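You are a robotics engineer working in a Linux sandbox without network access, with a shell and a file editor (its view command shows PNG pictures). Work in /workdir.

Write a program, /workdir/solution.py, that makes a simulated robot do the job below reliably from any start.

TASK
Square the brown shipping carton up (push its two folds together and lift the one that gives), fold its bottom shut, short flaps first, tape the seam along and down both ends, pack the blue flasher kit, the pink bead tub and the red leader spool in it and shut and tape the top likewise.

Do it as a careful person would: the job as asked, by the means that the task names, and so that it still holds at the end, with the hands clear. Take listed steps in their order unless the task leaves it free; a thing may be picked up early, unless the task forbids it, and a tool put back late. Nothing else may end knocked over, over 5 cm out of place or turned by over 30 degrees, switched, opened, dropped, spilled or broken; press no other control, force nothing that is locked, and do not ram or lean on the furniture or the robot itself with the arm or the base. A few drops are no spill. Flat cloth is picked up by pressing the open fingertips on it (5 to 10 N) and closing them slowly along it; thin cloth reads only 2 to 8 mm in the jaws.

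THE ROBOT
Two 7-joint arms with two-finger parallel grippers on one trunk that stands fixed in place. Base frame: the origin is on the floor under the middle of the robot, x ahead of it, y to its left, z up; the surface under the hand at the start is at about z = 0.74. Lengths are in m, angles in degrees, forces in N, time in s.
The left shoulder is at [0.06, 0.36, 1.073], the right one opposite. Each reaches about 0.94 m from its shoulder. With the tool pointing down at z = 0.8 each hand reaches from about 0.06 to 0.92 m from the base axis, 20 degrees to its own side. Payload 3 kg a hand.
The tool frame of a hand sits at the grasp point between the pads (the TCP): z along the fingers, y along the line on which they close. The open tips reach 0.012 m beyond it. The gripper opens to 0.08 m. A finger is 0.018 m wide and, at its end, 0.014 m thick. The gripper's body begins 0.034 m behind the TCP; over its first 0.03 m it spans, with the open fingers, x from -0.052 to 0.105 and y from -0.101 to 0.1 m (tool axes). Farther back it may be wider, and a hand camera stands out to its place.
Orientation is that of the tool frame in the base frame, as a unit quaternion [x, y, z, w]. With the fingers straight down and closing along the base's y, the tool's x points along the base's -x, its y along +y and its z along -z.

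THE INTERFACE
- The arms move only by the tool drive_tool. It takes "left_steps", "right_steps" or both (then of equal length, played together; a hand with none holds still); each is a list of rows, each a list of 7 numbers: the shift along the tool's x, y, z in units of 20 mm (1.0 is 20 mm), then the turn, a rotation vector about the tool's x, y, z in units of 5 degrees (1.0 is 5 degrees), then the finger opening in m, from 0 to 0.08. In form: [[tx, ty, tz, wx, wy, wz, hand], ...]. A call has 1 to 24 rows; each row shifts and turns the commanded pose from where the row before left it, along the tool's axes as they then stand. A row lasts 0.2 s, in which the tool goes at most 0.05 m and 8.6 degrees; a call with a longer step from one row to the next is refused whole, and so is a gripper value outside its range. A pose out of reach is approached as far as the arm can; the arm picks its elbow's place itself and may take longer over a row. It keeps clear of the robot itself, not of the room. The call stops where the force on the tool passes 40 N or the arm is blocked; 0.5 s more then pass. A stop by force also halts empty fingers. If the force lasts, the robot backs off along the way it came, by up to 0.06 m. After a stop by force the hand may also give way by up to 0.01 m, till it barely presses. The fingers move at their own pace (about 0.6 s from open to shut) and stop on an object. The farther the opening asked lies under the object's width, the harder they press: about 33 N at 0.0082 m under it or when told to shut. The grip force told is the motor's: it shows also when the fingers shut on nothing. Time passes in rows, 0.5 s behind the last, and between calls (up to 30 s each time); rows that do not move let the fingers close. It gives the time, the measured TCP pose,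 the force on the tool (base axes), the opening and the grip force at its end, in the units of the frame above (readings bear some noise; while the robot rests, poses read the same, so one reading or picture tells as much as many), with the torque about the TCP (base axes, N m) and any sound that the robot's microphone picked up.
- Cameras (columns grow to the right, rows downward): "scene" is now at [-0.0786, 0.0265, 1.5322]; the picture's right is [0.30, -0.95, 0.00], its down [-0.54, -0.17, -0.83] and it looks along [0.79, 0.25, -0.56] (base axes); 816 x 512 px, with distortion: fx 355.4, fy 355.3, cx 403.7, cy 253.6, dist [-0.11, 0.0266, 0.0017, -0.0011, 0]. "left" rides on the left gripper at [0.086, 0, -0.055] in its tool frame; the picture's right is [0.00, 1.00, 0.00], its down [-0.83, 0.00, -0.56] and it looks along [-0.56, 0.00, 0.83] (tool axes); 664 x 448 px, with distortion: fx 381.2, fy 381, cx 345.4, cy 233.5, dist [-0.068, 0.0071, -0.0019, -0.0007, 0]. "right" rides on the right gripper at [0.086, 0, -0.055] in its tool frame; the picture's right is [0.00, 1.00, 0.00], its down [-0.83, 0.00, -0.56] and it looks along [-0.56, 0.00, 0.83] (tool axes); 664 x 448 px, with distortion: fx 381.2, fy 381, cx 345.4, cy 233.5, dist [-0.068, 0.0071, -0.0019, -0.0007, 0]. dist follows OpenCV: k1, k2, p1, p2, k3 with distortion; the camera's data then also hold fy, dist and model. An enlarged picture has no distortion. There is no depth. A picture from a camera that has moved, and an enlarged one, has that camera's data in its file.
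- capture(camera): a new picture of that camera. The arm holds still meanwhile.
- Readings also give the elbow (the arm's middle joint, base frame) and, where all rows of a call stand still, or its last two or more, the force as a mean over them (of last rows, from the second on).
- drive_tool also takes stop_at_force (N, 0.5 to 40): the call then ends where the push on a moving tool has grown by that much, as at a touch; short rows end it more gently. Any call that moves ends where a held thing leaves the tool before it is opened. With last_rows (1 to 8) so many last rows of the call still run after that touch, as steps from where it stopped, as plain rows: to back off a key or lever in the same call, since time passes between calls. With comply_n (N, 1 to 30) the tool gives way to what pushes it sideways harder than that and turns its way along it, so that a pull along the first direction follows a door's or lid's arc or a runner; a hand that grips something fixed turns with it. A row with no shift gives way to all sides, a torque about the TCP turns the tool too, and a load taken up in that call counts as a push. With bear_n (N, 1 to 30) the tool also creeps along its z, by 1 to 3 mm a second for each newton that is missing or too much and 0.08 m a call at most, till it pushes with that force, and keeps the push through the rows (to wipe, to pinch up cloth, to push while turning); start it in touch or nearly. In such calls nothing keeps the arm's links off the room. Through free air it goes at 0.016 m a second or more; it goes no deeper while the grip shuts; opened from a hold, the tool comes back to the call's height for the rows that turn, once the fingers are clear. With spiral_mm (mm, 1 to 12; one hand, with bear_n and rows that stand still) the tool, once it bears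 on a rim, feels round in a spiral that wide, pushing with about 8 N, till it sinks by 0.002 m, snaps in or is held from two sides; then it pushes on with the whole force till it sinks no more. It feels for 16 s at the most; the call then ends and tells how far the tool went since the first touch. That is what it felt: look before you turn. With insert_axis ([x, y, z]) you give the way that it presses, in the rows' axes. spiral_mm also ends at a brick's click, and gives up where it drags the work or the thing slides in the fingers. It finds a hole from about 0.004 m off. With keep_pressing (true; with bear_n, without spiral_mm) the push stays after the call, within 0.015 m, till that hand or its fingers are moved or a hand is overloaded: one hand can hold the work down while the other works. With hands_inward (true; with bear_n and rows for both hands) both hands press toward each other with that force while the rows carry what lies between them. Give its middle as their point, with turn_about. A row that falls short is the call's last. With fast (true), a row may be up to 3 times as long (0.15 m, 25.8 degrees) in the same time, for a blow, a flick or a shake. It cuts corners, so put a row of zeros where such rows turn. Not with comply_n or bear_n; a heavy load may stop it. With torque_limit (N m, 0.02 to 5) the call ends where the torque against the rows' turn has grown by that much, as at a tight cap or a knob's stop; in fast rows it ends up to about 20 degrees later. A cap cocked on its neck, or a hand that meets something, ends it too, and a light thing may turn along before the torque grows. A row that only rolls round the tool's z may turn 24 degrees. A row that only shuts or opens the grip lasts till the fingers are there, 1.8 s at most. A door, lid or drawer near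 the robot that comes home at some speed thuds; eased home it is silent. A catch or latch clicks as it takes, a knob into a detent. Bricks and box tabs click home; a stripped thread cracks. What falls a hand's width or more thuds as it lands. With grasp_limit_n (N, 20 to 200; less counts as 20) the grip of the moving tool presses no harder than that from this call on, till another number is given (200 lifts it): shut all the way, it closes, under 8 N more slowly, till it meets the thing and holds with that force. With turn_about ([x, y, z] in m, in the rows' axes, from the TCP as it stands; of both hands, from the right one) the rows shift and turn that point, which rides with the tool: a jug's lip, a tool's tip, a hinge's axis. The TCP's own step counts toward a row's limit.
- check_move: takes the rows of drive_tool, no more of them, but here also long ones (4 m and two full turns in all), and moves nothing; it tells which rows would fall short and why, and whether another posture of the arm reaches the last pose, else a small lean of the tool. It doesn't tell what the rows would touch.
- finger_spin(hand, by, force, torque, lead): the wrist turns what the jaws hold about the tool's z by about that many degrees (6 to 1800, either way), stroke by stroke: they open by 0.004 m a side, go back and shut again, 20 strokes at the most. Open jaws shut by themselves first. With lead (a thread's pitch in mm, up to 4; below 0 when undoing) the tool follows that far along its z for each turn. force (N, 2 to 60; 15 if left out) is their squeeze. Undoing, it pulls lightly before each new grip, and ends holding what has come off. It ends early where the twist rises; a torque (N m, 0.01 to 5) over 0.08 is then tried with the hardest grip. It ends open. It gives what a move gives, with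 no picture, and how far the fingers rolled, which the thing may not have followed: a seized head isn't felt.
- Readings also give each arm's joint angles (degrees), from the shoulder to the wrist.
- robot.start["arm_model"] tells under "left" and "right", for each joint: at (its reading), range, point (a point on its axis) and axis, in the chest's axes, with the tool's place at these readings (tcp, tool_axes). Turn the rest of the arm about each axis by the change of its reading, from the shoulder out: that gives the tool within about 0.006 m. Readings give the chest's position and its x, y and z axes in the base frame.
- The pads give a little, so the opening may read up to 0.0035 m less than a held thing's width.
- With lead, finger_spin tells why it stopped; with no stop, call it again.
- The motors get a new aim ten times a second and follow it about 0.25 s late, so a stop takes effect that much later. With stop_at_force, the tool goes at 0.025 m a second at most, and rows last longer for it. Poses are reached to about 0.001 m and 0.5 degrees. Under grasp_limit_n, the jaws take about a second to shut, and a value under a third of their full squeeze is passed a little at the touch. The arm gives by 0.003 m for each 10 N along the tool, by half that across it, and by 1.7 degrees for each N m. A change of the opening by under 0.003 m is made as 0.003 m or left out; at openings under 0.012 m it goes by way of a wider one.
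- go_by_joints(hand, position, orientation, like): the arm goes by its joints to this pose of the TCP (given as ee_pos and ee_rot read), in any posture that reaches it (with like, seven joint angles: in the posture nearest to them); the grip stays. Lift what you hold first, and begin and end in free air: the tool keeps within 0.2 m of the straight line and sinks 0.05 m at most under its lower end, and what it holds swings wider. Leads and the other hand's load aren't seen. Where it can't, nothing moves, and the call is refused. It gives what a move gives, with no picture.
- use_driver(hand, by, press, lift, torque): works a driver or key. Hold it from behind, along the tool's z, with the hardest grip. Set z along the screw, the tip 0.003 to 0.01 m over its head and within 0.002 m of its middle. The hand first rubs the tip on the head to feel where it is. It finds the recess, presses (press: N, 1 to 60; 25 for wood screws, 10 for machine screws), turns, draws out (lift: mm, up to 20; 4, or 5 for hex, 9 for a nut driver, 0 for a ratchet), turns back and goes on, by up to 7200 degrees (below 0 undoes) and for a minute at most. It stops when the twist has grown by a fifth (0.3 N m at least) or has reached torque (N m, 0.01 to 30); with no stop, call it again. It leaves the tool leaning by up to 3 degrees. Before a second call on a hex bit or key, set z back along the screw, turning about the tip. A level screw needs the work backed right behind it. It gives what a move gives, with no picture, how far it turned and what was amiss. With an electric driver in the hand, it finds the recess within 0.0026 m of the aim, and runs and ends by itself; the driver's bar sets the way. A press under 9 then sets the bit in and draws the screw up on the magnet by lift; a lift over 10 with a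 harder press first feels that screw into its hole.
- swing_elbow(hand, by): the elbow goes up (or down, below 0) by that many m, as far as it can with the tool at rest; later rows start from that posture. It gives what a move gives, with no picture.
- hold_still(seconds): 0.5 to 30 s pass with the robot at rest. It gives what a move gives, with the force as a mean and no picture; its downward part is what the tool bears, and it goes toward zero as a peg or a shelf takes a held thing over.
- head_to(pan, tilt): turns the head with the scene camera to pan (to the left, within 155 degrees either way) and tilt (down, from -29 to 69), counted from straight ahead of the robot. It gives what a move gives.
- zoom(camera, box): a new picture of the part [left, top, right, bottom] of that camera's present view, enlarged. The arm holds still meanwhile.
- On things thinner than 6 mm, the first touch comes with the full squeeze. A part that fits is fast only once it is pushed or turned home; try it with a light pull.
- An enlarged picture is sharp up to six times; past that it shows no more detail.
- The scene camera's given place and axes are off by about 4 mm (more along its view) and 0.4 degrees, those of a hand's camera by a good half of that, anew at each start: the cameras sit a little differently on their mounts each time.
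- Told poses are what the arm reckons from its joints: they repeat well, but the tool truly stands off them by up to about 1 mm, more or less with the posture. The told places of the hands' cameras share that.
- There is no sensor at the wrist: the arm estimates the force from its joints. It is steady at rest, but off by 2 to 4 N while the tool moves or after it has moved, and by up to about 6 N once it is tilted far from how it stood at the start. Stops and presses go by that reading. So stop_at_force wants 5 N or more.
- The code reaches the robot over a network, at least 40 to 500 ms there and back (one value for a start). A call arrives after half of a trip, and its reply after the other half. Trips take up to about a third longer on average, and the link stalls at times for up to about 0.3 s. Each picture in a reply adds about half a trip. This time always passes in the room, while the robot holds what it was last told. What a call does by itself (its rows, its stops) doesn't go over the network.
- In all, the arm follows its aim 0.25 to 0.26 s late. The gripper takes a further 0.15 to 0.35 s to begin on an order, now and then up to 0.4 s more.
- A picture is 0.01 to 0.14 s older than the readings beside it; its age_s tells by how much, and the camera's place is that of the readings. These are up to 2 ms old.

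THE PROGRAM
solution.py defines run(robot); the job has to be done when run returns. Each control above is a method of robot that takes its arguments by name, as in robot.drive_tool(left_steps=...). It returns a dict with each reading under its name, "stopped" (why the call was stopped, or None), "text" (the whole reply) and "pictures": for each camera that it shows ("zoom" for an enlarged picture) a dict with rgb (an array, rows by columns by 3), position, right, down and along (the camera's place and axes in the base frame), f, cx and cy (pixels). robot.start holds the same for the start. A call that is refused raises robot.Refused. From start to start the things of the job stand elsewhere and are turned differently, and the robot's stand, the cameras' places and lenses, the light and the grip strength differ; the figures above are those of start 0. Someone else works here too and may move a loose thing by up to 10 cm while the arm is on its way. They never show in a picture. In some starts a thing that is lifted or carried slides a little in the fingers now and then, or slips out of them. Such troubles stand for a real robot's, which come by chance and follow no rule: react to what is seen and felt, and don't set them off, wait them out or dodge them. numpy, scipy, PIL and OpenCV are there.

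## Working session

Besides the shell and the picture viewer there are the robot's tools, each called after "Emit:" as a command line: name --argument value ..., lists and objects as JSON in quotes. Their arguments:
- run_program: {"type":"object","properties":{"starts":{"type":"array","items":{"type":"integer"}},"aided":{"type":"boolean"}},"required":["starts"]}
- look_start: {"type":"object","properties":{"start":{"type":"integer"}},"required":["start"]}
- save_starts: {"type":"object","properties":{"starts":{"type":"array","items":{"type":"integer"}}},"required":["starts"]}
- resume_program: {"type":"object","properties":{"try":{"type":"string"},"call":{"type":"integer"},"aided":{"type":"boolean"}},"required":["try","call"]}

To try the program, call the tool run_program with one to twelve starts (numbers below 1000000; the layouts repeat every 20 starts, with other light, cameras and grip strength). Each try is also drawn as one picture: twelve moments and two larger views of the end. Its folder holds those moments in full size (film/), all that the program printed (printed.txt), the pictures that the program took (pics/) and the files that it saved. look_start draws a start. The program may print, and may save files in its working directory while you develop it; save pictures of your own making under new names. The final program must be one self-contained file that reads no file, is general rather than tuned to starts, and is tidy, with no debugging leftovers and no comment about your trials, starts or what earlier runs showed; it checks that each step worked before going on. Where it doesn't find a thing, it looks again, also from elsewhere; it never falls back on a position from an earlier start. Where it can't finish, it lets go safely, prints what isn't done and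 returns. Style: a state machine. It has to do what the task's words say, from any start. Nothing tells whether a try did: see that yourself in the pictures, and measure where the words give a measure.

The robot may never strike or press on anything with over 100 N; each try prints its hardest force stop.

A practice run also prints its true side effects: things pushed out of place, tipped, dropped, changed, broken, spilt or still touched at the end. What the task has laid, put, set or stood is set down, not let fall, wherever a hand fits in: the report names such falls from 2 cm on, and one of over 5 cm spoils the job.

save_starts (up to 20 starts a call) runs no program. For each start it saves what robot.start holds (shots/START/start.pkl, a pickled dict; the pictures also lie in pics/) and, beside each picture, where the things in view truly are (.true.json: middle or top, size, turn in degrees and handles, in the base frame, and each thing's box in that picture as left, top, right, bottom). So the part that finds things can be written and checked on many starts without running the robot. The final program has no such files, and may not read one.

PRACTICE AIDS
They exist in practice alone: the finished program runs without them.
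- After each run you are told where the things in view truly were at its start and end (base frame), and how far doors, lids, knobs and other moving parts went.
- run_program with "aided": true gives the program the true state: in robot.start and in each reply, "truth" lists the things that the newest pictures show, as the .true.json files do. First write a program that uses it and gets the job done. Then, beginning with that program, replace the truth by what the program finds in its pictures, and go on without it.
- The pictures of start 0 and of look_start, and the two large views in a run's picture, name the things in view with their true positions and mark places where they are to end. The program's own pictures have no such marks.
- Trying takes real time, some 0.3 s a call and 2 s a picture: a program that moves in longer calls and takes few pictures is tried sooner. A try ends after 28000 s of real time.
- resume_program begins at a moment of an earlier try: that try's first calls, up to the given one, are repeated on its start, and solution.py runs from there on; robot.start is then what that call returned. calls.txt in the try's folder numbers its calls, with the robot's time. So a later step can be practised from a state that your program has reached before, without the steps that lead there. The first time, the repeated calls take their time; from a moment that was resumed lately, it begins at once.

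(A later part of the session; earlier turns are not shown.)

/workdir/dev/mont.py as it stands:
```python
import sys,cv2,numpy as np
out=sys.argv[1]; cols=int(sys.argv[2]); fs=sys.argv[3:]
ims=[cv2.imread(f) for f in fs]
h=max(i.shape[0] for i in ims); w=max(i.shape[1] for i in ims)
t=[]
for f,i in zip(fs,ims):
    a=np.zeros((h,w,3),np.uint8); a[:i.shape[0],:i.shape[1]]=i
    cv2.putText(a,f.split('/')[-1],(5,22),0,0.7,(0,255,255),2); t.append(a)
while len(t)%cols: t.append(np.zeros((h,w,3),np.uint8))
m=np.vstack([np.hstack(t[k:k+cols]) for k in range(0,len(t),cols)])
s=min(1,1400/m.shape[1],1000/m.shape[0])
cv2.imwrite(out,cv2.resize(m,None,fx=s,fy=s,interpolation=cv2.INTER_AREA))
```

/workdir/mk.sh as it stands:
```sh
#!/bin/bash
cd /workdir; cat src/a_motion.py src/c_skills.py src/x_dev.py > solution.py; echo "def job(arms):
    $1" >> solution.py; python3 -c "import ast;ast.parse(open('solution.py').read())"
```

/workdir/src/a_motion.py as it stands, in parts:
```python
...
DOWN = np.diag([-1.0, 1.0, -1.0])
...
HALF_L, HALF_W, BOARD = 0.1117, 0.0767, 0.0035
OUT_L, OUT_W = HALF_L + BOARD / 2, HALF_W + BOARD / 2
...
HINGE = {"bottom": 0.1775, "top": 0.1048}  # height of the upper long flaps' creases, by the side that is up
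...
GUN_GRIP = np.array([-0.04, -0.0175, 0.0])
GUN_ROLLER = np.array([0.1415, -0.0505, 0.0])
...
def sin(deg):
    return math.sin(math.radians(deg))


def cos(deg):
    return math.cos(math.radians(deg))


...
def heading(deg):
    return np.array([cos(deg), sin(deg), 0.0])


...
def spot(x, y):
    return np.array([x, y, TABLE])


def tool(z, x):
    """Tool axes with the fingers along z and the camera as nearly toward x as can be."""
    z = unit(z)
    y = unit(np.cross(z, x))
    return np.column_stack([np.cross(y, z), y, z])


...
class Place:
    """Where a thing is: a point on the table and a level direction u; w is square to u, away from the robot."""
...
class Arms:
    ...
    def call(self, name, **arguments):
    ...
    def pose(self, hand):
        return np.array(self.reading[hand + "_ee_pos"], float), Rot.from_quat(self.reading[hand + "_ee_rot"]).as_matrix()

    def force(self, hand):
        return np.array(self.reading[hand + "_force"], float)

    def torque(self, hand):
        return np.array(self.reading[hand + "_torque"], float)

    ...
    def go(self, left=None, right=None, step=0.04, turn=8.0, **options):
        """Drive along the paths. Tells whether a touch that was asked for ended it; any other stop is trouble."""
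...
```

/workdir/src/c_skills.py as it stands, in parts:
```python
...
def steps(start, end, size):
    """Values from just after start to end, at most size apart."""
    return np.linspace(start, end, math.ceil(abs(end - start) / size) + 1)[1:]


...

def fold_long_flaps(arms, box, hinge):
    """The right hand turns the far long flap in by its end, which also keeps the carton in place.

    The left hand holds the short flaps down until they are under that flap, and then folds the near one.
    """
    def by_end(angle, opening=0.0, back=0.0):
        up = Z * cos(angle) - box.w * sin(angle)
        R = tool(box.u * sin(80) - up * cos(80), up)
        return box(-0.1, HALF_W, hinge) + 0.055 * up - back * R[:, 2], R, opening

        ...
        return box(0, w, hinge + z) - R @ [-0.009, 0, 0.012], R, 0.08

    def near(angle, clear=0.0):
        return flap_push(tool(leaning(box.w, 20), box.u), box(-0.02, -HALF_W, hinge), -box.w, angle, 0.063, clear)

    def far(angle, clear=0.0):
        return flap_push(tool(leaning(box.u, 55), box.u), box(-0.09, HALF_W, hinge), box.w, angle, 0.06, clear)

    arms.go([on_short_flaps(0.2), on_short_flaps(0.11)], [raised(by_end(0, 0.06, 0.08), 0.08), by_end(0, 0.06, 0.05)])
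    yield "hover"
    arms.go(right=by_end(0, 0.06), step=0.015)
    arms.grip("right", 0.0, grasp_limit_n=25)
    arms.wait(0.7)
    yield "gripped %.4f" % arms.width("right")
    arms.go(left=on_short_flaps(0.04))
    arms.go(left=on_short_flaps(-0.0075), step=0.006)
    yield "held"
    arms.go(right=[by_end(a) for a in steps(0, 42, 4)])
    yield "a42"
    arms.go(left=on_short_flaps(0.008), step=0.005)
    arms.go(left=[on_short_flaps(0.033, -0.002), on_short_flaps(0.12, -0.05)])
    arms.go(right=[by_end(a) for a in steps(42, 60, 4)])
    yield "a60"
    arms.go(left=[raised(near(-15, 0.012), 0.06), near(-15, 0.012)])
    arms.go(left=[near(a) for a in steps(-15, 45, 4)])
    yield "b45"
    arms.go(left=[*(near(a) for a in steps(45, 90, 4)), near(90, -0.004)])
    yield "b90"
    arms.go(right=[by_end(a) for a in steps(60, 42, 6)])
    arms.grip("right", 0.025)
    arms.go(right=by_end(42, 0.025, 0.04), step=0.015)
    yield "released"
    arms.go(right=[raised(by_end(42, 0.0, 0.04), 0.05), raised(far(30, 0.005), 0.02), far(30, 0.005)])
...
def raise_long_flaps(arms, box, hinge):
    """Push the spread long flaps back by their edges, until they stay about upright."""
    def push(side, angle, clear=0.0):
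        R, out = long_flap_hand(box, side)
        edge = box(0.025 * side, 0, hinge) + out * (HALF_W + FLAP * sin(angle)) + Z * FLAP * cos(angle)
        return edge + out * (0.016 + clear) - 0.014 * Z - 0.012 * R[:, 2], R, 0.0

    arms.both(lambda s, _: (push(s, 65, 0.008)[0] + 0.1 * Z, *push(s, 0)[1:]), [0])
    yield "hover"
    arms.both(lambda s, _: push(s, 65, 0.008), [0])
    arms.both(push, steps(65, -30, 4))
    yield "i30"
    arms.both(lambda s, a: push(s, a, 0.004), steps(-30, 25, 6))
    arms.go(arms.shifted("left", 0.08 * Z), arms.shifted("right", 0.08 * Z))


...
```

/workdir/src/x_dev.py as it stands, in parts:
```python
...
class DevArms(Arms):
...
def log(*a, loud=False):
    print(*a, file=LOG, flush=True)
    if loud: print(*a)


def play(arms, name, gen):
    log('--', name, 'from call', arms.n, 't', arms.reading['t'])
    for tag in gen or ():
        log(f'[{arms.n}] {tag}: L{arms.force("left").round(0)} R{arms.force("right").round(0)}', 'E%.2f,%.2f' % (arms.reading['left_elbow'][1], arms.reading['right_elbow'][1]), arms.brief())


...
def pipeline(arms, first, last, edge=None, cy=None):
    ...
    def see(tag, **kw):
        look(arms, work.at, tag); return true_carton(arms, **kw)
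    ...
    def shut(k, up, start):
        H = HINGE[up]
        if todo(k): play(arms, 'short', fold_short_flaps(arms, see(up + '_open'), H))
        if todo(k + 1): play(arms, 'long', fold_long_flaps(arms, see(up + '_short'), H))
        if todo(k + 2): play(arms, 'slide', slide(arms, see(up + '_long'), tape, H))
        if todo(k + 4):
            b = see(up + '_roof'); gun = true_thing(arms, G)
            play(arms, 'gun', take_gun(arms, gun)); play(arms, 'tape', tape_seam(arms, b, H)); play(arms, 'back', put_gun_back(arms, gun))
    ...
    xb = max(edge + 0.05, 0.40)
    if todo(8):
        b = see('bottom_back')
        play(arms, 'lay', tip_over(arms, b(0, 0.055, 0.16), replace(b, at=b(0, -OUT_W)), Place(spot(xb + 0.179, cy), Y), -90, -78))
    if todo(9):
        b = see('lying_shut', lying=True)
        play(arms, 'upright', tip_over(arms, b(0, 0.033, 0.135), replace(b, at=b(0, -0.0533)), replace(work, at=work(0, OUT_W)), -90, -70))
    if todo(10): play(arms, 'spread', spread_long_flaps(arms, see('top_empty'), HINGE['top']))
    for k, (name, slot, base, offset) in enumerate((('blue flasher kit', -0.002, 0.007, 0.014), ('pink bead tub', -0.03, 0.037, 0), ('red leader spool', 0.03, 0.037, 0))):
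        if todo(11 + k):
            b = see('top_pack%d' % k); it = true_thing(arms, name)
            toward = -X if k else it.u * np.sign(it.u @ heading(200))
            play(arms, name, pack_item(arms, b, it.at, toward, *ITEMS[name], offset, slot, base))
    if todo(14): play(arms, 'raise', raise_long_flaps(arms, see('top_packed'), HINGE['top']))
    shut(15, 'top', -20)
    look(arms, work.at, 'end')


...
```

```bash
cd /workdir; sed 's/bbf=90 //;s/fbf=90 //;s/lbf=90 //;s/ rbf=90//' runs/052_start0/log.txt | cut -c1-260; python3 dev/mont.py /tmp/m.png 3 runs/052_start0/film/{06,07,08,09,10,11}*
```

```text
[6] look bottom_taped C[0.513, -0.058, 0.866] y-157 t90 lw=90
-- slide from call 6 t 308.1
[7] hover: L[2. 0. 1.] R[-2. -1. -2.] E0.21,-0.31 C[0.513, -0.058, 0.866] y-157 t90 lw=90
[9] pinched: L[ 7.  2. -0.] R[-5. -3.  1.] E0.20,-0.32 C[0.513, -0.058, 0.867] y-157 t90 lw=90
[10] moved: L[ 1.  6. -0.] R[-0. -4.  0.] E0.25,-0.37 C[0.438, -0.132, 0.867] y-90 t89 lw=90
[19] look bottom_back C[0.437, -0.133, 0.866] y-90 t90 lw=90
-- lay from call 19 t 335.8
[20] hover: L[2. 1. 2.] R[1. 0. 2.] E0.30,-0.41 C[0.437, -0.133, 0.866] y-90 t90 lw=90
[22] pinched: L[3. 6. 1.] R[ 2. -5. -0.] E0.28,-0.40 C[0.438, -0.132, 0.867] y-90 t90 lw=90
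[24] moved: L[2. 6. 1.] R[ 1. -3.  2.] E0.27,-0.38 C[0.496, -0.133, 0.743] y-90 t1 lw=90
[33] look lying_shut C[0.497, -0.133, 0.742] y-90 t0 lw=90
-- upright from call 33 t 366.9
[34] hover: L[3. 0. 1.] R[0. 0. 1.] E0.30,-0.41 C[0.497, -0.133, 0.742] y-90 t0 lw=90
[36] pinched: L[2. 4. 2.] R[-0. -5.  1.] E0.27,-0.39 C[0.497, -0.132, 0.742] y-90 t0 lw=90
[38] moved: L[1. 5. 2.] R[-0. -4. -0.] E0.25,-0.38 C[0.591, -0.133, 0.794] y-90 t90 lw=90
[47] look top_empty C[0.591, -0.133, 0.792] y-90 t90 lw=90
-- spread from call 47 t 397.9
[48] hover: L[2. 1. 1.] R[-2. -0. -2.] E0.26,-0.33 C[0.591, -0.133, 0.792] y-90 t90 lw=90
[50] o40: L[ 8. -1.  0.] R[-6.  2.  0.] E0.24,-0.32 C[0.585, -0.129, 0.792] y-89 t89 btf=-36 ftf=-39 lw=90
[51] o92: L[ 3. -0.  5.] R[-4. -0.  3.] E0.23,-0.32 C[0.58, -0.127, 0.792] y-88 t90 btf=-88 ftf=-88 lw=90
[60] look top_pack0 C[0.574, -0.126, 0.792] y-88 t90 btf=-50 ftf=-50 lw=90
-- blue flasher kit from call 60 t 426.0
[62] hover: L[ 2.  2. -0.] R[-0.  1. -3.] E0.28,-0.37 C[0.574, -0.126, 0.792] y-88 t90 btf=-50 ftf=-50 lw=90
[65] gripped 0.0491: L[ 2. -0. -0.] R[-0.  2. -2.] E0.28,-0.37 C[0.574, -0.126, 0.792] y-88 t90 ftf=-50 lw=90
[67] over: L[ 2. -1. -2.] R[-0.  1. -2.] E0.18,-0.37 C[0.574, -0.126, 0.792] y-88 t90 btf=-50 ftf=-50 lw=90
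[68] in: L[ 2. -0. -2.] R[-1. -1. -2.] E0.16,-0.37 C[0.574, -0.126, 0.792] y-88 t90 btf=-50 ftf=-50 lw=90
[69] down False [-0.0004  0.0006 -0.0029]: L[ 3.  1. -0.] R[-1. -2. -2.] E0.15,-0.37 C[0.574, -0.126, 0.792] y-88 t90 btf=-50 ftf=-50 lw=90
[77] look top_pack1 C[0.574, -0.126, 0.792] y-88 t90 btf=-50 ftf=-50 lw=90
-- pink bead tub from call 77 t 463.5
[79] hover: L[ 2. -0. -1.] R[-0.  0. -2.] E0.25,-0.37 C[0.574, -0.126, 0.792] y-88 t90 btf=-50 ftf=-50 lw=90
[82] gripped 0.0510: L[ 2.  0. -1.] R[-1. -0. -2.] E0.24,-0.37 C[0.574, -0.126, 0.792] y-88 t90 btf=-50 ftf=-50 lw=90
[84] over: L[ 1. -0. -2.] R[-1. -2. -2.] E0.19,-0.37 C[0.574, -0.126, 0.792] y-88 t90 btf=-50 ftf=-50 lw=90
[85] in: L[ 2.  0. -2.] R[ 0. -1. -1.] E0.18,-0.37 C[0.574, -0.126, 0.792] y-88 t90 btf=-50 ftf=-50 lw=90
[86] down False [ 0.0001  0.0012 -0.0018]: L[ 2. -0. -0.] R[ 0. -1. -1.] E0.16,-0.37 C[0.574, -0.126, 0.792] y-88 t90 btf=-50 ftf=-50 lw=90
[94] look top_pack2 C[0.574, -0.126, 0.792] y-88 t90 btf=-50 ftf=-50 lw=90
-- red leader spool from call 94 t 499.7
[96] hover: L[2. 0. 0.] R[-2.  1.  0.] E0.29,-0.37 C[0.574, -0.126, 0.792] y-88 t90 btf=-50 ftf=-50 lw=90
[99] gripped 0.0554: L[ 3.  0. -2.] R[-1.  0. -1.] E0.28,-0.37 C[0.574, -0.126, 0.792] y-88 t90 btf=-50 ftf=-50 lw=90
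[102] over: L[-0.  1. -1.] R[-0.  1.  1.] E0.22,-0.37 C[0.574, -0.126, 0.792] y-88 t90 btf=-50 ftf=-50 lw=90
[103] in: L[ 0.  1. -0.] R[-2.  1.  0.] E0.20,-0.37 C[0.574, -0.126, 0.792] y-88 t90 btf=-50 ftf=-50 lw=90
[104] down False [-0.0006 -0.0001 -0.0021]: L[ 0.  3. -1.] R[-1.  1.  0.] E0.17,-0.37 C[0.574, -0.126, 0.792] y-88 t90 btf=-50 ftf=-50 lw=90
[112] look top_packed C[0.574, -0.126, 0.792] y-88 t90 btf=-50 ftf=-50 lw=90
-- raise from call 112 t 536.5
[113] hover: L[2. 1. 1.] R[ 0. -1. -1.] E0.29,-0.32 C[0.574, -0.126, 0.792] y-88 t90 btf=-50 ftf=-50 lw=90
[115] i30: L[-1.  2.  1.] R[ 2. -1. -2.] E0.24,-0.33 C[0.574, -0.128, 0.792] y-89 t90 btf=36 ftf=35 lw=90
[123] look top_open C[0.574, -0.128, 0.792] y-89 t90 btf=5 ftf=5 lw=90
-- short from call 123 t 560.0
[124] hover: L[2. 3. 0.] R[-0.  2. -1.] E0.31,-0.37 C[0.574, -0.128, 0.792] y-89 t90 btf=5 ftf=5 lw=90
  stop 126 stopped in row 8 (left hand): the force on the tool passed its limit at 46 N (the readings are from after the stop); the commanded pose is now the measured one [] [ 2.5 10.9  0.6] [-0.1 -8.5 -2.7] [ 0.4949 -0.001   0.9107] [ 0.5087 -0.2568  0.9103]
TROUBLE stopped in row 8 (left hand): the force on the tool passed its limit at 46 N (the readings are from after the stop); the commanded pose is now the measured one 126 [32.0, 13.3, 3.4, 131.7, 83.8, 33.6, -36.2] [0.2, 4.8, 0.6, 142.3, 62.0, 52.0, -46.9] C[
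```

View /tmp/m.png

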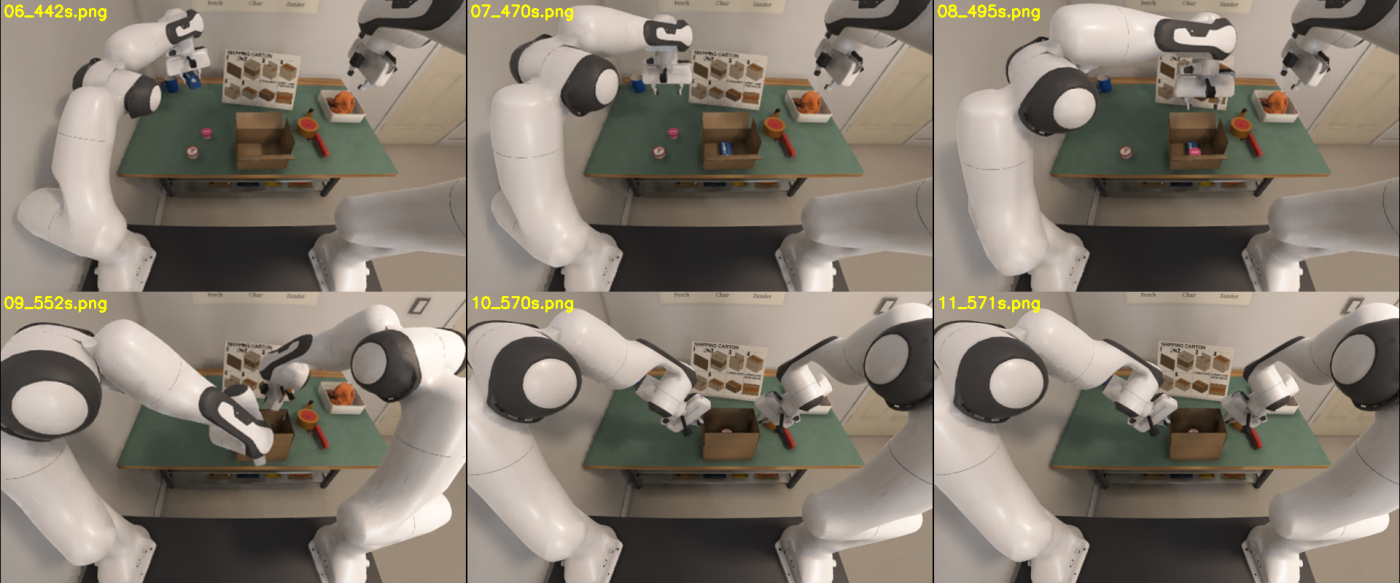

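```bash
cd /workdir; python3 - <<'E'
s=open('src/c_skills.py').read()
s=s.replace("steps(65, -30, 4))","steps(65, 0, 4))").replace("steps(-30, 25, 6))","steps(0, 40, 6))")
s=s.replace("def fold_long_flaps(arms, box, hinge):","def fold_long_flaps(arms, box, hinge, start):")
s=s.replace("by_end(0, 0.06, 0.08)","by_end(start, 0.06, 0.08)").replace("by_end(0, 0.06, 0.05)","by_end(start, 0.06, 0.05)").replace("by_end(0, 0.06)","by_end(start, 0.06)").replace("steps(0, 42, 4)","steps(start, 42, 4)")
s=s.replace("near(-15, 0.012)","near(start - 10, 0.012)").replace("steps(-15, 45, 4)","steps(start - 10, 45, 4)")
open('src/c_skills.py','w').write(s)
s=open('src/x_dev.py').read()
s=s.replace("        if todo(k + 1): play(arms, 'long', fold_long_flaps(arms, see(up + '_short'), H))","        if todo(k + 1) and start: play(arms, 'raise', raise_long_flaps(arms, see('top_short_spread'), H))\n        if todo(k + 1): play(arms, 'long', fold_long_flaps(arms, see(up + '_short'), H, start))")
s=s.replace("    if todo(14): play(arms, 'raise', raise_long_flaps(arms, see('top_packed'), HINGE['top']))\n","").replace("shut(15, 'top', -20)","shut(15, 'top', -14)")
s=s.replace("-0.002, 0.007, 0.014","-0.002, 0.004, 0.014").replace("0.037, 0)","0.034, 0)")
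open('src/x_dev.py','w').write(s)
E
./mk.sh 'pipeline(arms,15,19,edge=0.395,cy=-0.134)'; sed -n 220,226p runs/052_start0/calls.txt
```

```text
220 527.4 s drive_tool
221 528.9 s drive_tool
222 532.0 s drive_tool
223 533.3 s drive_tool
224 535.4 s go_by_joints
225 536.5 s go_by_joints
226 536.8 s capture
```

Emit:
resume_program --try "052_start0" --call 222 --aided true

```text
start 0: the program ran to its end; ended at 785 s after 104 calls; force stops 0; side effects: none; picture: runs/053_start0/film.png
truly, at the start (base frame, m): brown shipping carton middle [0.587, -0.047, 0.742], turned -85.0 degrees; blue flasher kit middle [0.748, 0.19, 0.755], turned 27.0 degrees; brown shipping carton inside top [0.543, -0.051, 0.818], turned -85.0 degrees; pink bead tub middle [0.622, 0.13, 0.757], turned -90.0 degrees; red leader spool middle [0.499, 0.186, 0.756], turned -101.0 degrees; brown shipping carton back wall middle [0.6, -0.196, 0.751], turned to 178.0 degrees (shut 90.0, open 0.0); brown shipping carton back bottom flap middle [0.512, -0.204, 0.751], turned to 0.0 degrees (shut 90.0, open 0.0); brown shipping carton back top flap middle [0.689, -0.189, 0.751], turned to 0.0 degrees (shut 90.0, open 0.0); brown shipping carton front bottom flap middle [0.499, -0.055, 0.742], turned to 0.0 degrees (shut 90.0, open 0.0); brown shipping carton left wall middle [0.584, -0.012, 0.748], turned to 2.0 degrees (shut 90.0, open 0.0); brown shipping carton left bottom flap middle [0.5, -0.019, 0.748], turned to 0.0 degrees (shut 90.0, open 0.0); brown shipping carton front top flap middle [0.676, -0.039, 0.742], turned to 0.0 degrees (shut 90.0, open 0.0); brown shipping carton left top flap middle [0.669, -0.005, 0.748], turned to 0.0 degrees (shut 90.0,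 open 0.0); red tape gun middle [0.625, -0.404, 0.769], turned 8.0 degrees; carton leaflet middle [0.955, -0.16, 0.873], turned -99.0 degrees
truly, at the end (base frame, m): brown shipping carton middle [0.572, -0.199, 0.792], turned -155.0 degrees; brown shipping carton back top flap middle [0.523, -0.094, 0.843], turned to 90.3 degrees (shut 90.0, open 0.0); brown shipping carton front top flap middle [0.556, -0.165, 0.843], turned to 90.3 degrees (shut 90.0, open 0.0); red tape gun middle [0.624, -0.407, 0.769], turned 7.0 degrees; brown shipping carton right top flap middle [0.472, -0.16, 0.839], turned to 90.0 degrees (shut 90.0, open 0.0); brown shipping carton left top flap middle [0.606, -0.099, 0.839], turned to 90.0 degrees (shut 90.0, open 0.0); brown shipping carton back wall middle [0.507, -0.06, 0.792], turned to 90.2 degrees (shut 90.0, open 0.0); brown shipping carton right wall middle [0.438, -0.176, 0.792], turned to 89.8 degrees (shut 90.0, open 0.0); brown shipping carton left wall middle [0.641, -0.083, 0.792], turned to 89.8 degrees (shut 90.0, open 0.0)
truly, parts that move: brown shipping carton back wall turns from 90 (shut) to 0 (open) degrees: 178 at the start, 90.2 to 178 on the way, 90.2 at the end; brown shipping carton back bottom flap turns from 90 (shut) to 0 (open) degrees: 0 at the start, 0 to 90.3 on the way, 90 at the end; brown shipping carton back top flap turns from 90 (shut) to 0 (open) degrees: 0 at the start, -50.3 to 90.3 on the way, 90.3 at the end; brown shipping carton front bottom flap turns from 90 (shut) to 0 (open) degrees: 0 at the start, 0 to 90.3 on the way, 90 at the end; brown shipping carton left wall turns from 90 (shut) to 0 (open) degrees: 2 at the start, 2 to 89.8 on the way, 89.8 at the end; brown shipping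 carton left bottom flap turns from 90 (shut) to 0 (open) degrees: 0 at the start, 0 to 90 on the way, 89.7 at the end; brown shipping carton front top flap turns from 90 (shut) to 0 (open) degrees: 0 at the start, -88.4 to 90.3 on the way, 90.3 at the end; brown shipping carton left top flap turns from 90 (shut) to 0 (open) degrees: 0 at the start, 0 to 107 on the way, 90 at the end
```

```bash
cd /workdir; sed "s/bbf=90 //;s/fbf=90 //;s/lbf=90 //;s/ rbf=90//;s/'rip', //g" runs/053_start0/log.txt | cut -c1-200; ls runs/053_start0/pics | tail -7; python3 dev/mont.py /tmp/m.png 2 $(ls runs/053_start0/pics/*.png | tail -3)
```

```text
[6] look top_open C[0.574, -0.126, 0.792] y-88 t90 btf=-50 ftf=-50 lw=90
-- short from call 6 t 536.5
[7] hover: L[2. 2. 2.] R[ 0. -2.  1.] E0.31,-0.37 C[0.574, -0.126, 0.792] y-88 t90 btf=-50 ftf=-50 lw=90
[9] s60: L[3. 5. 3.] R[ 1. -4.  1.] E0.24,-0.34 C[0.575, -0.127, 0.792] y-88 t90 btf=-50 ftf=-50 ltf=56 lw=90 rtf=56
[10] s118: L[ 3. -3.  6.] R[-0.  6.  3.] E0.24,-0.34 C[0.575, -0.127, 0.792] y-88 t90 btf=-50 ftf=-50 ltf=106 lw=90 rtf=106
[19] look top_short_spread C[0.576, -0.127, 0.792] y-88 t90 btf=-50 ftf=-50 ltf=62 lw=90 rtf=62
-- raise from call 19 t 569.9
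[20] hover: L[ 2.  1. -0.] R[-0. -2.  0.] E0.29,-0.32 C[0.576, -0.127, 0.792] y-88 t90 btf=-50 ftf=-50 ltf=62 lw=90 rtf=62
[22] i30: L[-0.  1.  1.] R[-0. -1. -0.] E0.25,-0.32 C[0.576, -0.127, 0.792] y-89 t90 ltf=62 lw=90 rtf=62
[30] look top_short C[0.576, -0.127, 0.792] y-89 t90 btf=-17 ftf=-19 ltf=62 lw=90 rtf=62
-- long from call 30 t 589.8
[32] hover: L[ 2.  2. -1.] R[ 1. -0.  3.] E0.22,-0.40 C[0.576, -0.127, 0.792] y-89 t90 btf=-17 ftf=-19 ltf=62 lw=90 rtf=62
[35] gripped 0.0034: L[ 2.  2. -1.] R[-0. -1.  4.] E0.22,-0.38 C[0.574, -0.128, 0.792] y-89 t90 btf=-17 ftf=-15 ltf=62 lw=90 rtf=62
[37] held: L[1. 4. 3.] R[-1. -1.  5.] E0.18,-0.38 C[0.574, -0.128, 0.792] y-89 t90 btf=-17 ftf=-15 ltf=93 lw=90 rtf=93
[38] a42: L[2. 4. 3.] R[-2. -2.  3.] E0.18,-0.39 C[0.575, -0.127, 0.792] y-88 t90 btf=-17 ftf=41 ltf=93 lw=90 rtf=93
[41] a60: L[ 0.  2. -0.] R[-0. -1.  2.] E0.23,-0.39 C[0.577, -0.128, 0.793] y-88 t90 btf=-17 ftf=59 ltf=88 lw=90 rtf=88
[43] b45: L[-4. -0.  1.] R[ 3. -0.  1.] E0.19,-0.39 C[0.579, -0.128, 0.793] y-89 t90 btf=44 ftf=59 ltf=88 lw=90 rtf=88
[44] b90: L[-4.  4.  6.] R[ 4. -0.  0.] E0.17,-0.39 C[0.579, -0.129, 0.793] y-89 t90 btf=90 ftf=59 ltf=90 lw=90 rtf=90
[47] released: L[-2.  4.  5.] R[-1.  1.  0.] E0.17,-0.40 C[0.58, -0.13, 0.792] y-90 t90 btf=90 ftf=22 ltf=90 lw=90 rtf=90
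[49] a90: L[-3.  3.  6.] R[-1. -0.  2.] E0.17,-0.36 C[0.579, -0.131, 0.792] y-90 t90 btf=90 ftf=87 ltf=90 lw=90 rtf=90
[58] look top_long C[0.579, -0.131, 0.792] y-90 t90 btf=52 ftf=49 ltf=87 lw=90 rtf=87
-- slide from call 58 t 663.4
[59] hover: L[1. 2. 0.] R[-1. -2. -2.] E0.27,-0.35 C[0.579, -0.131, 0.792] y-90 t90 btf=52 ftf=49 ltf=87 lw=90 rtf=87
[61] pinched: L[1. 7. 1.] R[-0. -7. -1.] E0.25,-0.35 C[0.586, -0.136, 0.792] y-94 t90 btf=52 ftf=55 ltf=87 lw=90 rtf=87
[62] moved: L[7. 4. 1.] R[-7. -4. -1.] E0.22,-0.33 C[0.571, -0.2, 0.792] y-155 t90 btf=52 ftf=55 ltf=88 lw=90 rtf=87
[71] look top_roof C[0.572, -0.2, 0.792] y-155 t90 btf=52 ftf=49 ltf=87 lw=90 rtf=87
-- gun from call 71 t 693.3
[72] hover: L[ 3.  2. -0.] R[-3. -1. -1.] E0.36,-0.37 C[0.572, -0.2, 0.792] y-155 t90 btf=52 ftf=49 ltf=87 lw=90 rtf=87
[76] lifted: L[ 3.  0. -0.] R[-1. -1. -5.] E0.36,-0.37 C[0.572, -0.2, 0.792] y-155 t90 btf=52 ftf=49 ltf=87 lw=90 rtf=87
-- tape from call 76 t 705.8
[77] hover: L[2. 1. 1.] R[-0. -0. -5.] E0.20,-0.37 C[0.572, -0.2, 0.792] y-155 t90 btf=52 ftf=49 ltf=87 lw=90 rtf=87
[80] held: L[-3.  8. 22.] R[-0. -0. -4.] E0.18,-0.37 C[0.571, -0.199, 0.792] y-156 t90 btf=90 ftf=90 ltf=90 lw=90 rtf=90
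[83] wall [-0.0119  0.0003 -0.0459]: L[-3.  8. 23.] R[ 4.  0. -2.] E0.18,-0.34 C[0.571, -0.199, 0.792] y-155 t90 btf=90 ftf=90 ltf=90 lw=90 rtf=90
[85] top [0.0307 0.0001 0.0098]: L[-1.  5. 20.] R[-0. -1.  8.] E0.18,-0.36 C[0.571, -0.199, 0.792] y-155 t90 btf=90 ftf=90 ltf=90 lw=90 rtf=90
[87] side: L[1. 4. 9.] R[ 1. -0.  8.] E0.27,-0.36 C[0.571, -0.199, 0.792] y-155 t90 btf=90 ftf=90 ltf=90 lw=90 rtf=90
[89] end [0.2177 0.0008 0.0067]: L[0. 4. 9.] R[ 2. -2.  2.] E0.27,-0.38 C[0.571, -0.199, 0.792] y-155 t90 btf=90 ftf=90 ltf=90 lw=90 rtf=90
[90] down [ 0.2378  0.0011 -0.0547]: L[1. 4. 9.] R[-2. -3. -3.] E0.27,-0.39 C[0.572, -0.199, 0.792] y-155 t90 btf=90 ftf=90 ltf=90 lw=90 rtf=90
[91] cut -42 ['snap']: L[2. 4. 8.] R[-0. -1. -5.] E0.27,-0.39 C[0.572, -0.199, 0.792] y-155 t90 btf=90 ftf=90 ltf=90 lw=90 rtf=90
-- back from call 98 t 775.5
[104] look end C[0.572, -0.199, 0.792] y-155 t90 btf=90 ftf=90 ltf=90 lw=90 rtf=90
345_zoom.png
378_left.json
378_left.png
379_right.json
379_right.png
380_zoom.json
380_zoom.png
```

View /tmp/m.png

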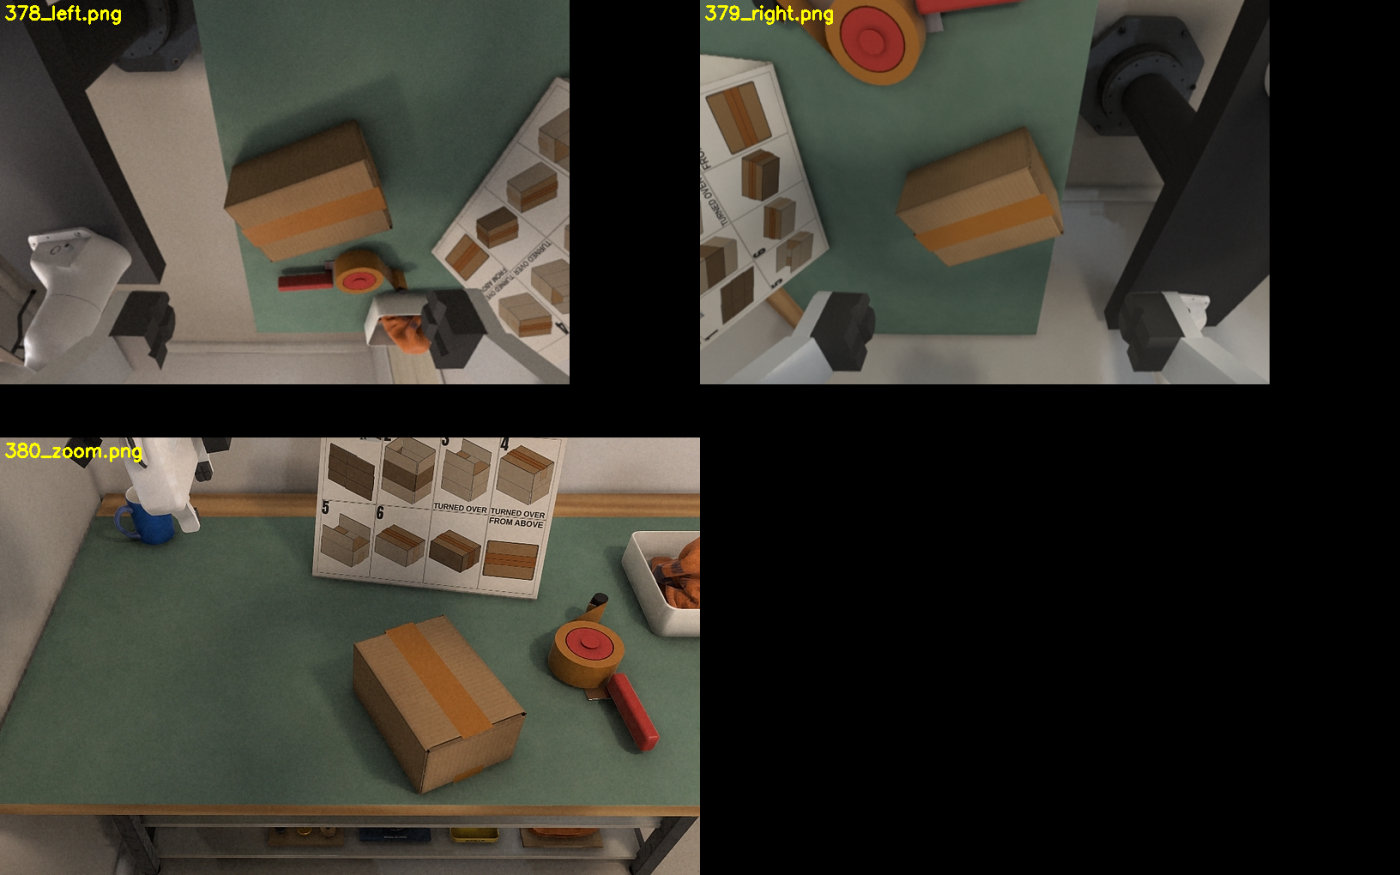

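```bash
cd /workdir; python3 - <<'E'
import cv2,numpy as np
a=cv2.imread('runs/053_start0/pics/380_zoom.png')[190:430,390:630]; b=cv2.imread('runs/053_start0/pics/378_left.png')[110:350,240:480]; c=cv2.imread('runs/053_start0/pics/379_right.png')[110:350,210:450]
import glob
f=sorted(glob.glob('runs/052_start0/pics/*zoom.png')); print(f)
z=[cv2.imread(x)[150:390,380:620] for x in f[:3]]
m=np.vstack([np.hstack([a,b,c]),np.hstack(z)])
cv2.imwrite('/tmp/m.png',cv2.convertScaleAbs(cv2.resize(m,None,fx=2,fy=2,interpolation=cv2.INTER_CUBIC),alpha=1.5))
E
```

```text
['runs/052_start0/pics/158_zoom.png', 'runs/052_start0/pics/173_zoom.png', 'runs/052_start0/pics/188_zoom.png', 'runs/052_start0/pics/204_zoom.png', 'runs/052_start0/pics/218_zoom.png', 'runs/052_start0/pics/236_zoom.png', 'runs/052_start0/pics/255_zoom.png', 'runs/052_start0/pics/274_zoom.png', 'runs/052_start0/pics/286_zoom.png']
```

View /tmp/m.png

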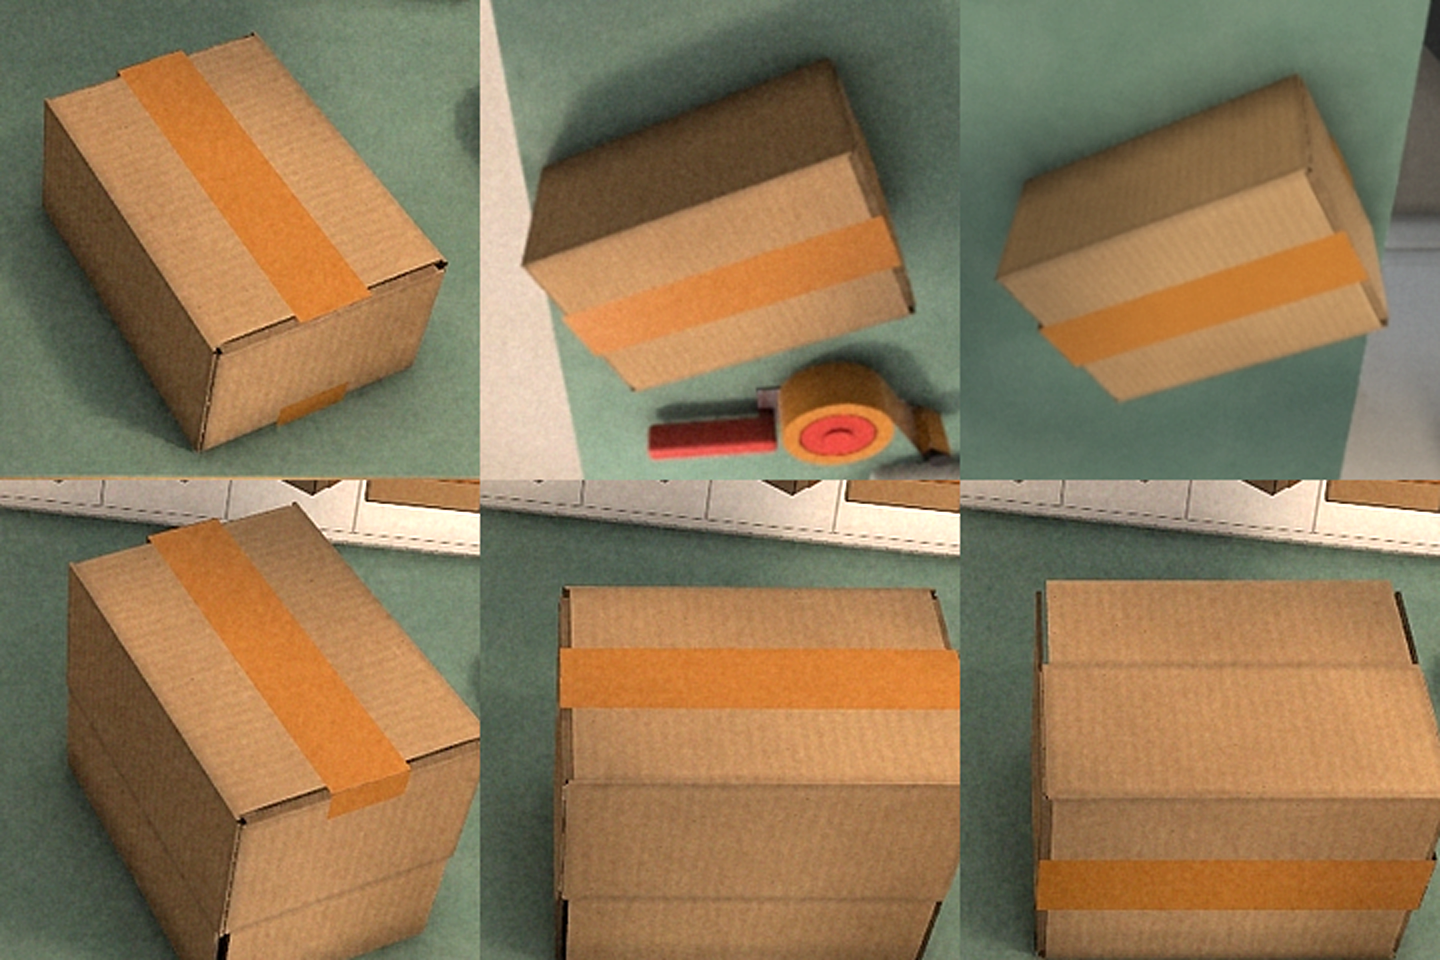

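```bash
cd /workdir; cat > /tmp/job.py <<'E'
box=Place(spot(0.5395,-0.1295),heading(25)); top=HINGE['top']+BOARD/2
    t,length=-box.u,2*OUT_L; start=box(OUT_L,0,top); in_hand=DOWN@(GUN_ROLLER-GUN_GRIP)
    def gun(along,z,lean,aside=0.0):
        R=tool(-box.w,Z*cos(lean)-t*sin(lean)); return start+along*t+z*Z+aside*box.w-R@in_hand,R,0.0
    def st(tag,pic=False):
        p,R=arms.pose('right'); A=np.array([t,box.w,Z])
        log(tag,(A@(p+R@in_hand-start)-[length,0,0])*1000,A@arms.force('right'),'T %.2f'%(arms.torque('right')@box.w),arms.sounds); arms.sounds.clear()
        if pic: arms.call('zoom',camera='scene',box=[400,230,520,330])
    st('start',1)
    for a in steps(-20,90,22):
        arms.go(right=gun(length+0.009*sin(a),0.009*cos(a),-49),step=0.004); st('a%d'%a)
    for z in (-0.01,-0.02,-0.03,-0.04,-0.05):
        arms.go(right=gun(length+0.008,z,-49),step=0.004); st('z%.2f'%z,z in(-0.02,-0.05))
    for l in (-46,-43,-40):
        arms.go(right=gun(length+0.008,-0.05,l),step=0.004); st('l%d'%l)
    st('end',1)
    arms.call('zoom',camera='scene',box=[380,110,520,225])
E
./mk.sh "$(cat /tmp/job.py)"; sed -n 309,313p runs/053_start0/calls.txt; cat runs/046_start0/printed.txt | cut -c1-160 | tail -22
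```

```text
309 741.2 s drive_tool
310 747.0 s drive_tool
311 751.9 s drive_tool
312 757.0 s drive_tool
313 758.8 s drive_tool
6 top roller [ 0.031  -0.0003  0.0115] F [-1.4 -0.7  7.5] M -0.18 0.0221 FL [-1.3 -0.6 31.1]
[7] : FL [ 0.8  1.2 31.1] FR [ 2.3 -0.5  4.5] | C[0.46, -0.001, 0.866] y-150 t90 bbf=90 btf=2 fbf=90 ftf=-1 lbf=90 ltf=0 lw=90 rbf=90 rtf=-0 rw=90
9 side roller [0.0307 0.0014 0.0112] F [-0.4  0.5  7.8] M -0.23 0.0221 FL [ 1.7 -3.  29.3]
[10] : FL [-3.   1.7 29.3] FR [ 2.  -2.   4.8] | C[0.46, 0.0, 0.866] y-150 t90 bbf=90 btf=1 fbf=90 ftf=0 lbf=90 ltf=0 lw=90 rbf=90 rtf=-0 rw=90
  >> 11 heard: rip, rip, rip
11 mid roller [0.1178 0.0007 0.0112] F [-0.5  1.1  8.6] M 0.08 0.0221 FL [ 1.5 -3.  29.1]
  >> 13 heard: rip, rip
  >> 14 heard: rip, rip
14 end roller [0.2155 0.0015 0.01  ] F [-0.2  0.6  4.5] M 0.25 0.0221 FL [ 1.6 -2.8 29.3]
[15] : FL [-2.8  1.6 29.3] FR [ 1.9 -2.2  1.5] | C[0.46, 0.0, 0.866] y-150 t90 bbf=90 btf=2 bw=90 fbf=90 ftf=0 rbf=90 rtf=-0 rw=90
[-6.1, -12.4, 2.3, 154.8, 62.2, 110.1, -17.6]
16 corner2 roller [ 0.2386  0.0005 -0.0018] F [1.3 1.  2. ] M -0.33 0.0221 FL [ 1.8 -3.1 29.3]
  >> 17 heard: rip
17 down roller [ 0.2391  0.0012 -0.0526] F [3.  0.9 0.2] M -0.45 0.0221 FL [ 1.7 -3.  29.5]
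[18] : FL [-3.   1.7 29.5] FR [-0.7 -4.1 -2.8] | C[0.46, 0.0, 0.866] y-150 t90 bbf=90 btf=2 bw=90 fbf=90 ftf=0 rbf=90 rtf=-0 rw=90
20 ph-44 roller [ 0.2387  0.0014 -0.0518] F [ 1.2 -0.3 -0.3] M -0.42 0.0221 FL [ 1.4 -2.5 28.8]
  >> 21 heard: snap
21 ph-36 roller [ 0.2413  0.0011 -0.0524] F [ 5.7 -0.1  2.4] M -0.71 0.0221 FL [ 1.5 -2.7 29.1]
22 ph-28 roller [ 0.244   0.0011 -0.05  ] F [9.5 0.4 9.4] M -0.92 0.0222 FL [ 1.2 -2.4 28.8]
23 ph-20 roller [ 0.2436 -0.0003 -0.0471] F [ 8.6  0.6 12.4] M -0.93 0.0234 FL [ 0.7 -3.2 28.9]
25 off roller [ 0.2772  0.0007 -0.0395] F [-0.2  0.4  1.3] M -0.11 0.0221 FL [ 2.  -3.  29.6]
[26] : FL [-3.2  1.6 29.6] FR [ 1.8 -2.  -1.7] | C[0.46, 0.0, 0.866] y-150 t90 bbf=90 btf=1 bw=90 fbf=90 ftf=0 rbf=90 rtf=-0 rw=90
```

Emit:
resume_program --try "053_start0" --call 311 --aided true

```text
start 0: the program ran to its end; ended at 773 s after 18 calls; force stops 0; side effects: order box back top is still touched; tape gun is still touched; picture: runs/054_start0/film.png
truly, at the start (base frame, m): brown shipping carton middle [0.587, -0.047, 0.742], turned -85.0 degrees; blue flasher kit middle [0.748, 0.19, 0.755], turned 27.0 degrees; brown shipping carton inside top [0.543, -0.051, 0.818], turned -85.0 degrees; pink bead tub middle [0.622, 0.13, 0.757], turned -90.0 degrees; red leader spool middle [0.499, 0.186, 0.756], turned -101.0 degrees; brown shipping carton back wall middle [0.6, -0.196, 0.751], turned to 178.0 degrees (shut 90.0, open 0.0); brown shipping carton back bottom flap middle [0.512, -0.204, 0.751], turned to 0.0 degrees (shut 90.0, open 0.0); brown shipping carton back top flap middle [0.689, -0.189, 0.751], turned to 0.0 degrees (shut 90.0, open 0.0); brown shipping carton front bottom flap middle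 [0.499, -0.055, 0.742], turned to 0.0 degrees (shut 90.0, open 0.0); brown shipping carton left wall middle [0.584, -0.012, 0.748], turned to 2.0 degrees (shut 90.0, open 0.0); brown shipping carton left bottom flap middle [0.5, -0.019, 0.748], turned to 0.0 degrees (shut 90.0, open 0.0); brown shipping carton front top flap middle [0.676, -0.039, 0.742], turned to 0.0 degrees (shut 90.0, open 0.0); brown shipping carton left top flap middle [0.669, -0.005, 0.748], turned to 0.0 degrees (shut 90.0, open 0.0); red tape gun middle [0.625, -0.404, 0.769], turned 8.0 degrees; carton leaflet middle [0.955, -0.16, 0.873], turned -99.0 degrees
truly, at the end (base frame, m): brown shipping carton middle [0.572, -0.199, 0.792], turned -155.0 degrees; blue flasher kit middle [0.539, -0.126, 0.758], turned -65.0 degrees; brown shipping carton inside top [0.54, -0.13, 0.748], turned -155.0 degrees; pink bead tub middle [0.527, -0.1, 0.79], turned -155.0 degrees; red leader spool middle [0.551, -0.154, 0.789], turned 13.0 degrees; brown shipping carton back top flap middle [0.524, -0.095, 0.843], turned to 90.3 degrees (shut 90.0, open 0.0); red tape gun middle [0.382, -0.204, 0.937], turned 25.0 degrees; brown shipping carton back wall middle [0.508, -0.06, 0.792], turned to 90.3 degrees (shut 90.0, open 0.0); brown shipping carton right top flap middle [0.473, -0.16, 0.839], turned to 90.0 degrees (shut 90.0, open 0.0); brown shipping carton left top flap middle [0.607, -0.099, 0.839], turned to 90.0 degrees (shut 90.0, open 0.0); brown shipping carton front top flap middle [0.556, -0.165, 0.843], turned to 90.3 degrees (shut 90.0, open 0.0); brown shipping carton back bottom flap middle [0.524, -0.095, 0.742], turned to 90.0 degrees (shut 90.0, open 0.0); brown shipping carton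 right wall middle [0.438, -0.176, 0.792], turned to 89.8 degrees (shut 90.0, open 0.0); brown shipping carton left wall middle [0.642, -0.083, 0.792], turned to 89.8 degrees (shut 90.0, open 0.0); brown shipping carton right bottom flap middle [0.473, -0.16, 0.745], turned to 89.7 degrees (shut 90.0, open 0.0); brown shipping carton left bottom flap middle [0.607, -0.099, 0.745], turned to 89.7 degrees (shut 90.0, open 0.0)
truly, parts that move: brown shipping carton back wall turns from 90 (shut) to 0 (open) degrees: 178 at the start, 90.2 to 178 on the way, 90.3 at the end; brown shipping carton back bottom flap turns from 90 (shut) to 0 (open) degrees: 0 at the start, 0 to 90.2 on the way, 90 at the end; brown shipping carton back top flap turns from 90 (shut) to 0 (open) degrees: 0 at the start, -50.3 to 90.3 on the way, 90.3 at the end; brown shipping carton front bottom flap turns from 90 (shut) to 0 (open) degrees: 0 at the start, 0 to 90.2 on the way, 90 at the end; brown shipping carton left wall turns from 90 (shut) to 0 (open) degrees: 2 at the start, 2 to 89.8 on the way, 89.8 at the end; brown shipping carton left bottom flap turns from 90 (shut) to 0 (open) degrees: 0 at the start, 0 to 89.9 on the way, 89.7 at the end; brown shipping carton front top flap turns from 90 (shut) to 0 (open) degrees: 0 at the start, -50.4 to 90.3 on the way, 90.3 at the end; brown shipping carton left top flap turns from 90 (shut) to 0 (open) degrees: 0 at the start, 0 to 107 on the way, 90 at the end
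```

```bash
cd /workdir; cat runs/054_start0/log.txt;  python3 dev/mont.py /tmp/m.png 3 $(ls runs/054_start0/pics/*zoom.png | tail -5)
```

```text
start [-9.1642  0.421   6.5447] [-1.1547  2.9659  1.6   ] T -0.15 []
a2 [2.2047 0.1753 6.4025] [-0.7133  1.5463 -2.7   ] T -0.51 []
a24 [ 5.304  -0.2769  6.4025] [-0.0249  2.5494 -3.9   ] T -0.46 []
a46 [ 8.2521 -0.1068  4.2025] [ 0.3982  1.8004 -1.9   ] T -0.48 []
a68 [10.5854 -0.3942  1.4677] [ 0.0178  0.9847 -2.2   ] T -0.47 []
a90 [11.0197 -0.4927 -1.4396] [ 1.4613  2.1874 -2.2   ] T -0.66 []
z-0.01 [ 12.1177  -0.2889 -12.5272] [ 3.3646  1.2999 -3.6   ] T -0.94 ['rip']
z-0.02 [ 11.4847  -0.2229 -22.393 ] [ 1.9567  2.0667 -3.6   ] T -0.92 []
z-0.03 [ 11.2597   0.0008 -32.0272] [ 2.8086  2.0005 -3.6   ] T -1.01 []
z-0.04 [ 11.1574   0.3442 -42.4578] [ 1.8605  0.6772 -2.9   ] T -0.93 []
z-0.05 [ 11.079   -0.0606 -52.3578] [ 2.8753  1.197  -0.8   ] T -0.91 []
l-46 [ 10.7868  -0.1266 -52.0877] [ 2.9297  0.8406 -2.9   ] T -0.81 []
l-43 [ 11.0173   0.5631 -52.048 ] [ 2.833   1.1064 -1.7   ] T -0.78 ['snap']
l-40 [ 12.3121   1.0576 -51.7297] [ 4.4521  0.7927 -0.9   ] T -0.96 []
end [ 12.3121   1.0576 -51.7297] [ 4.4521  0.7927 -0.9   ] T -0.96 []
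```

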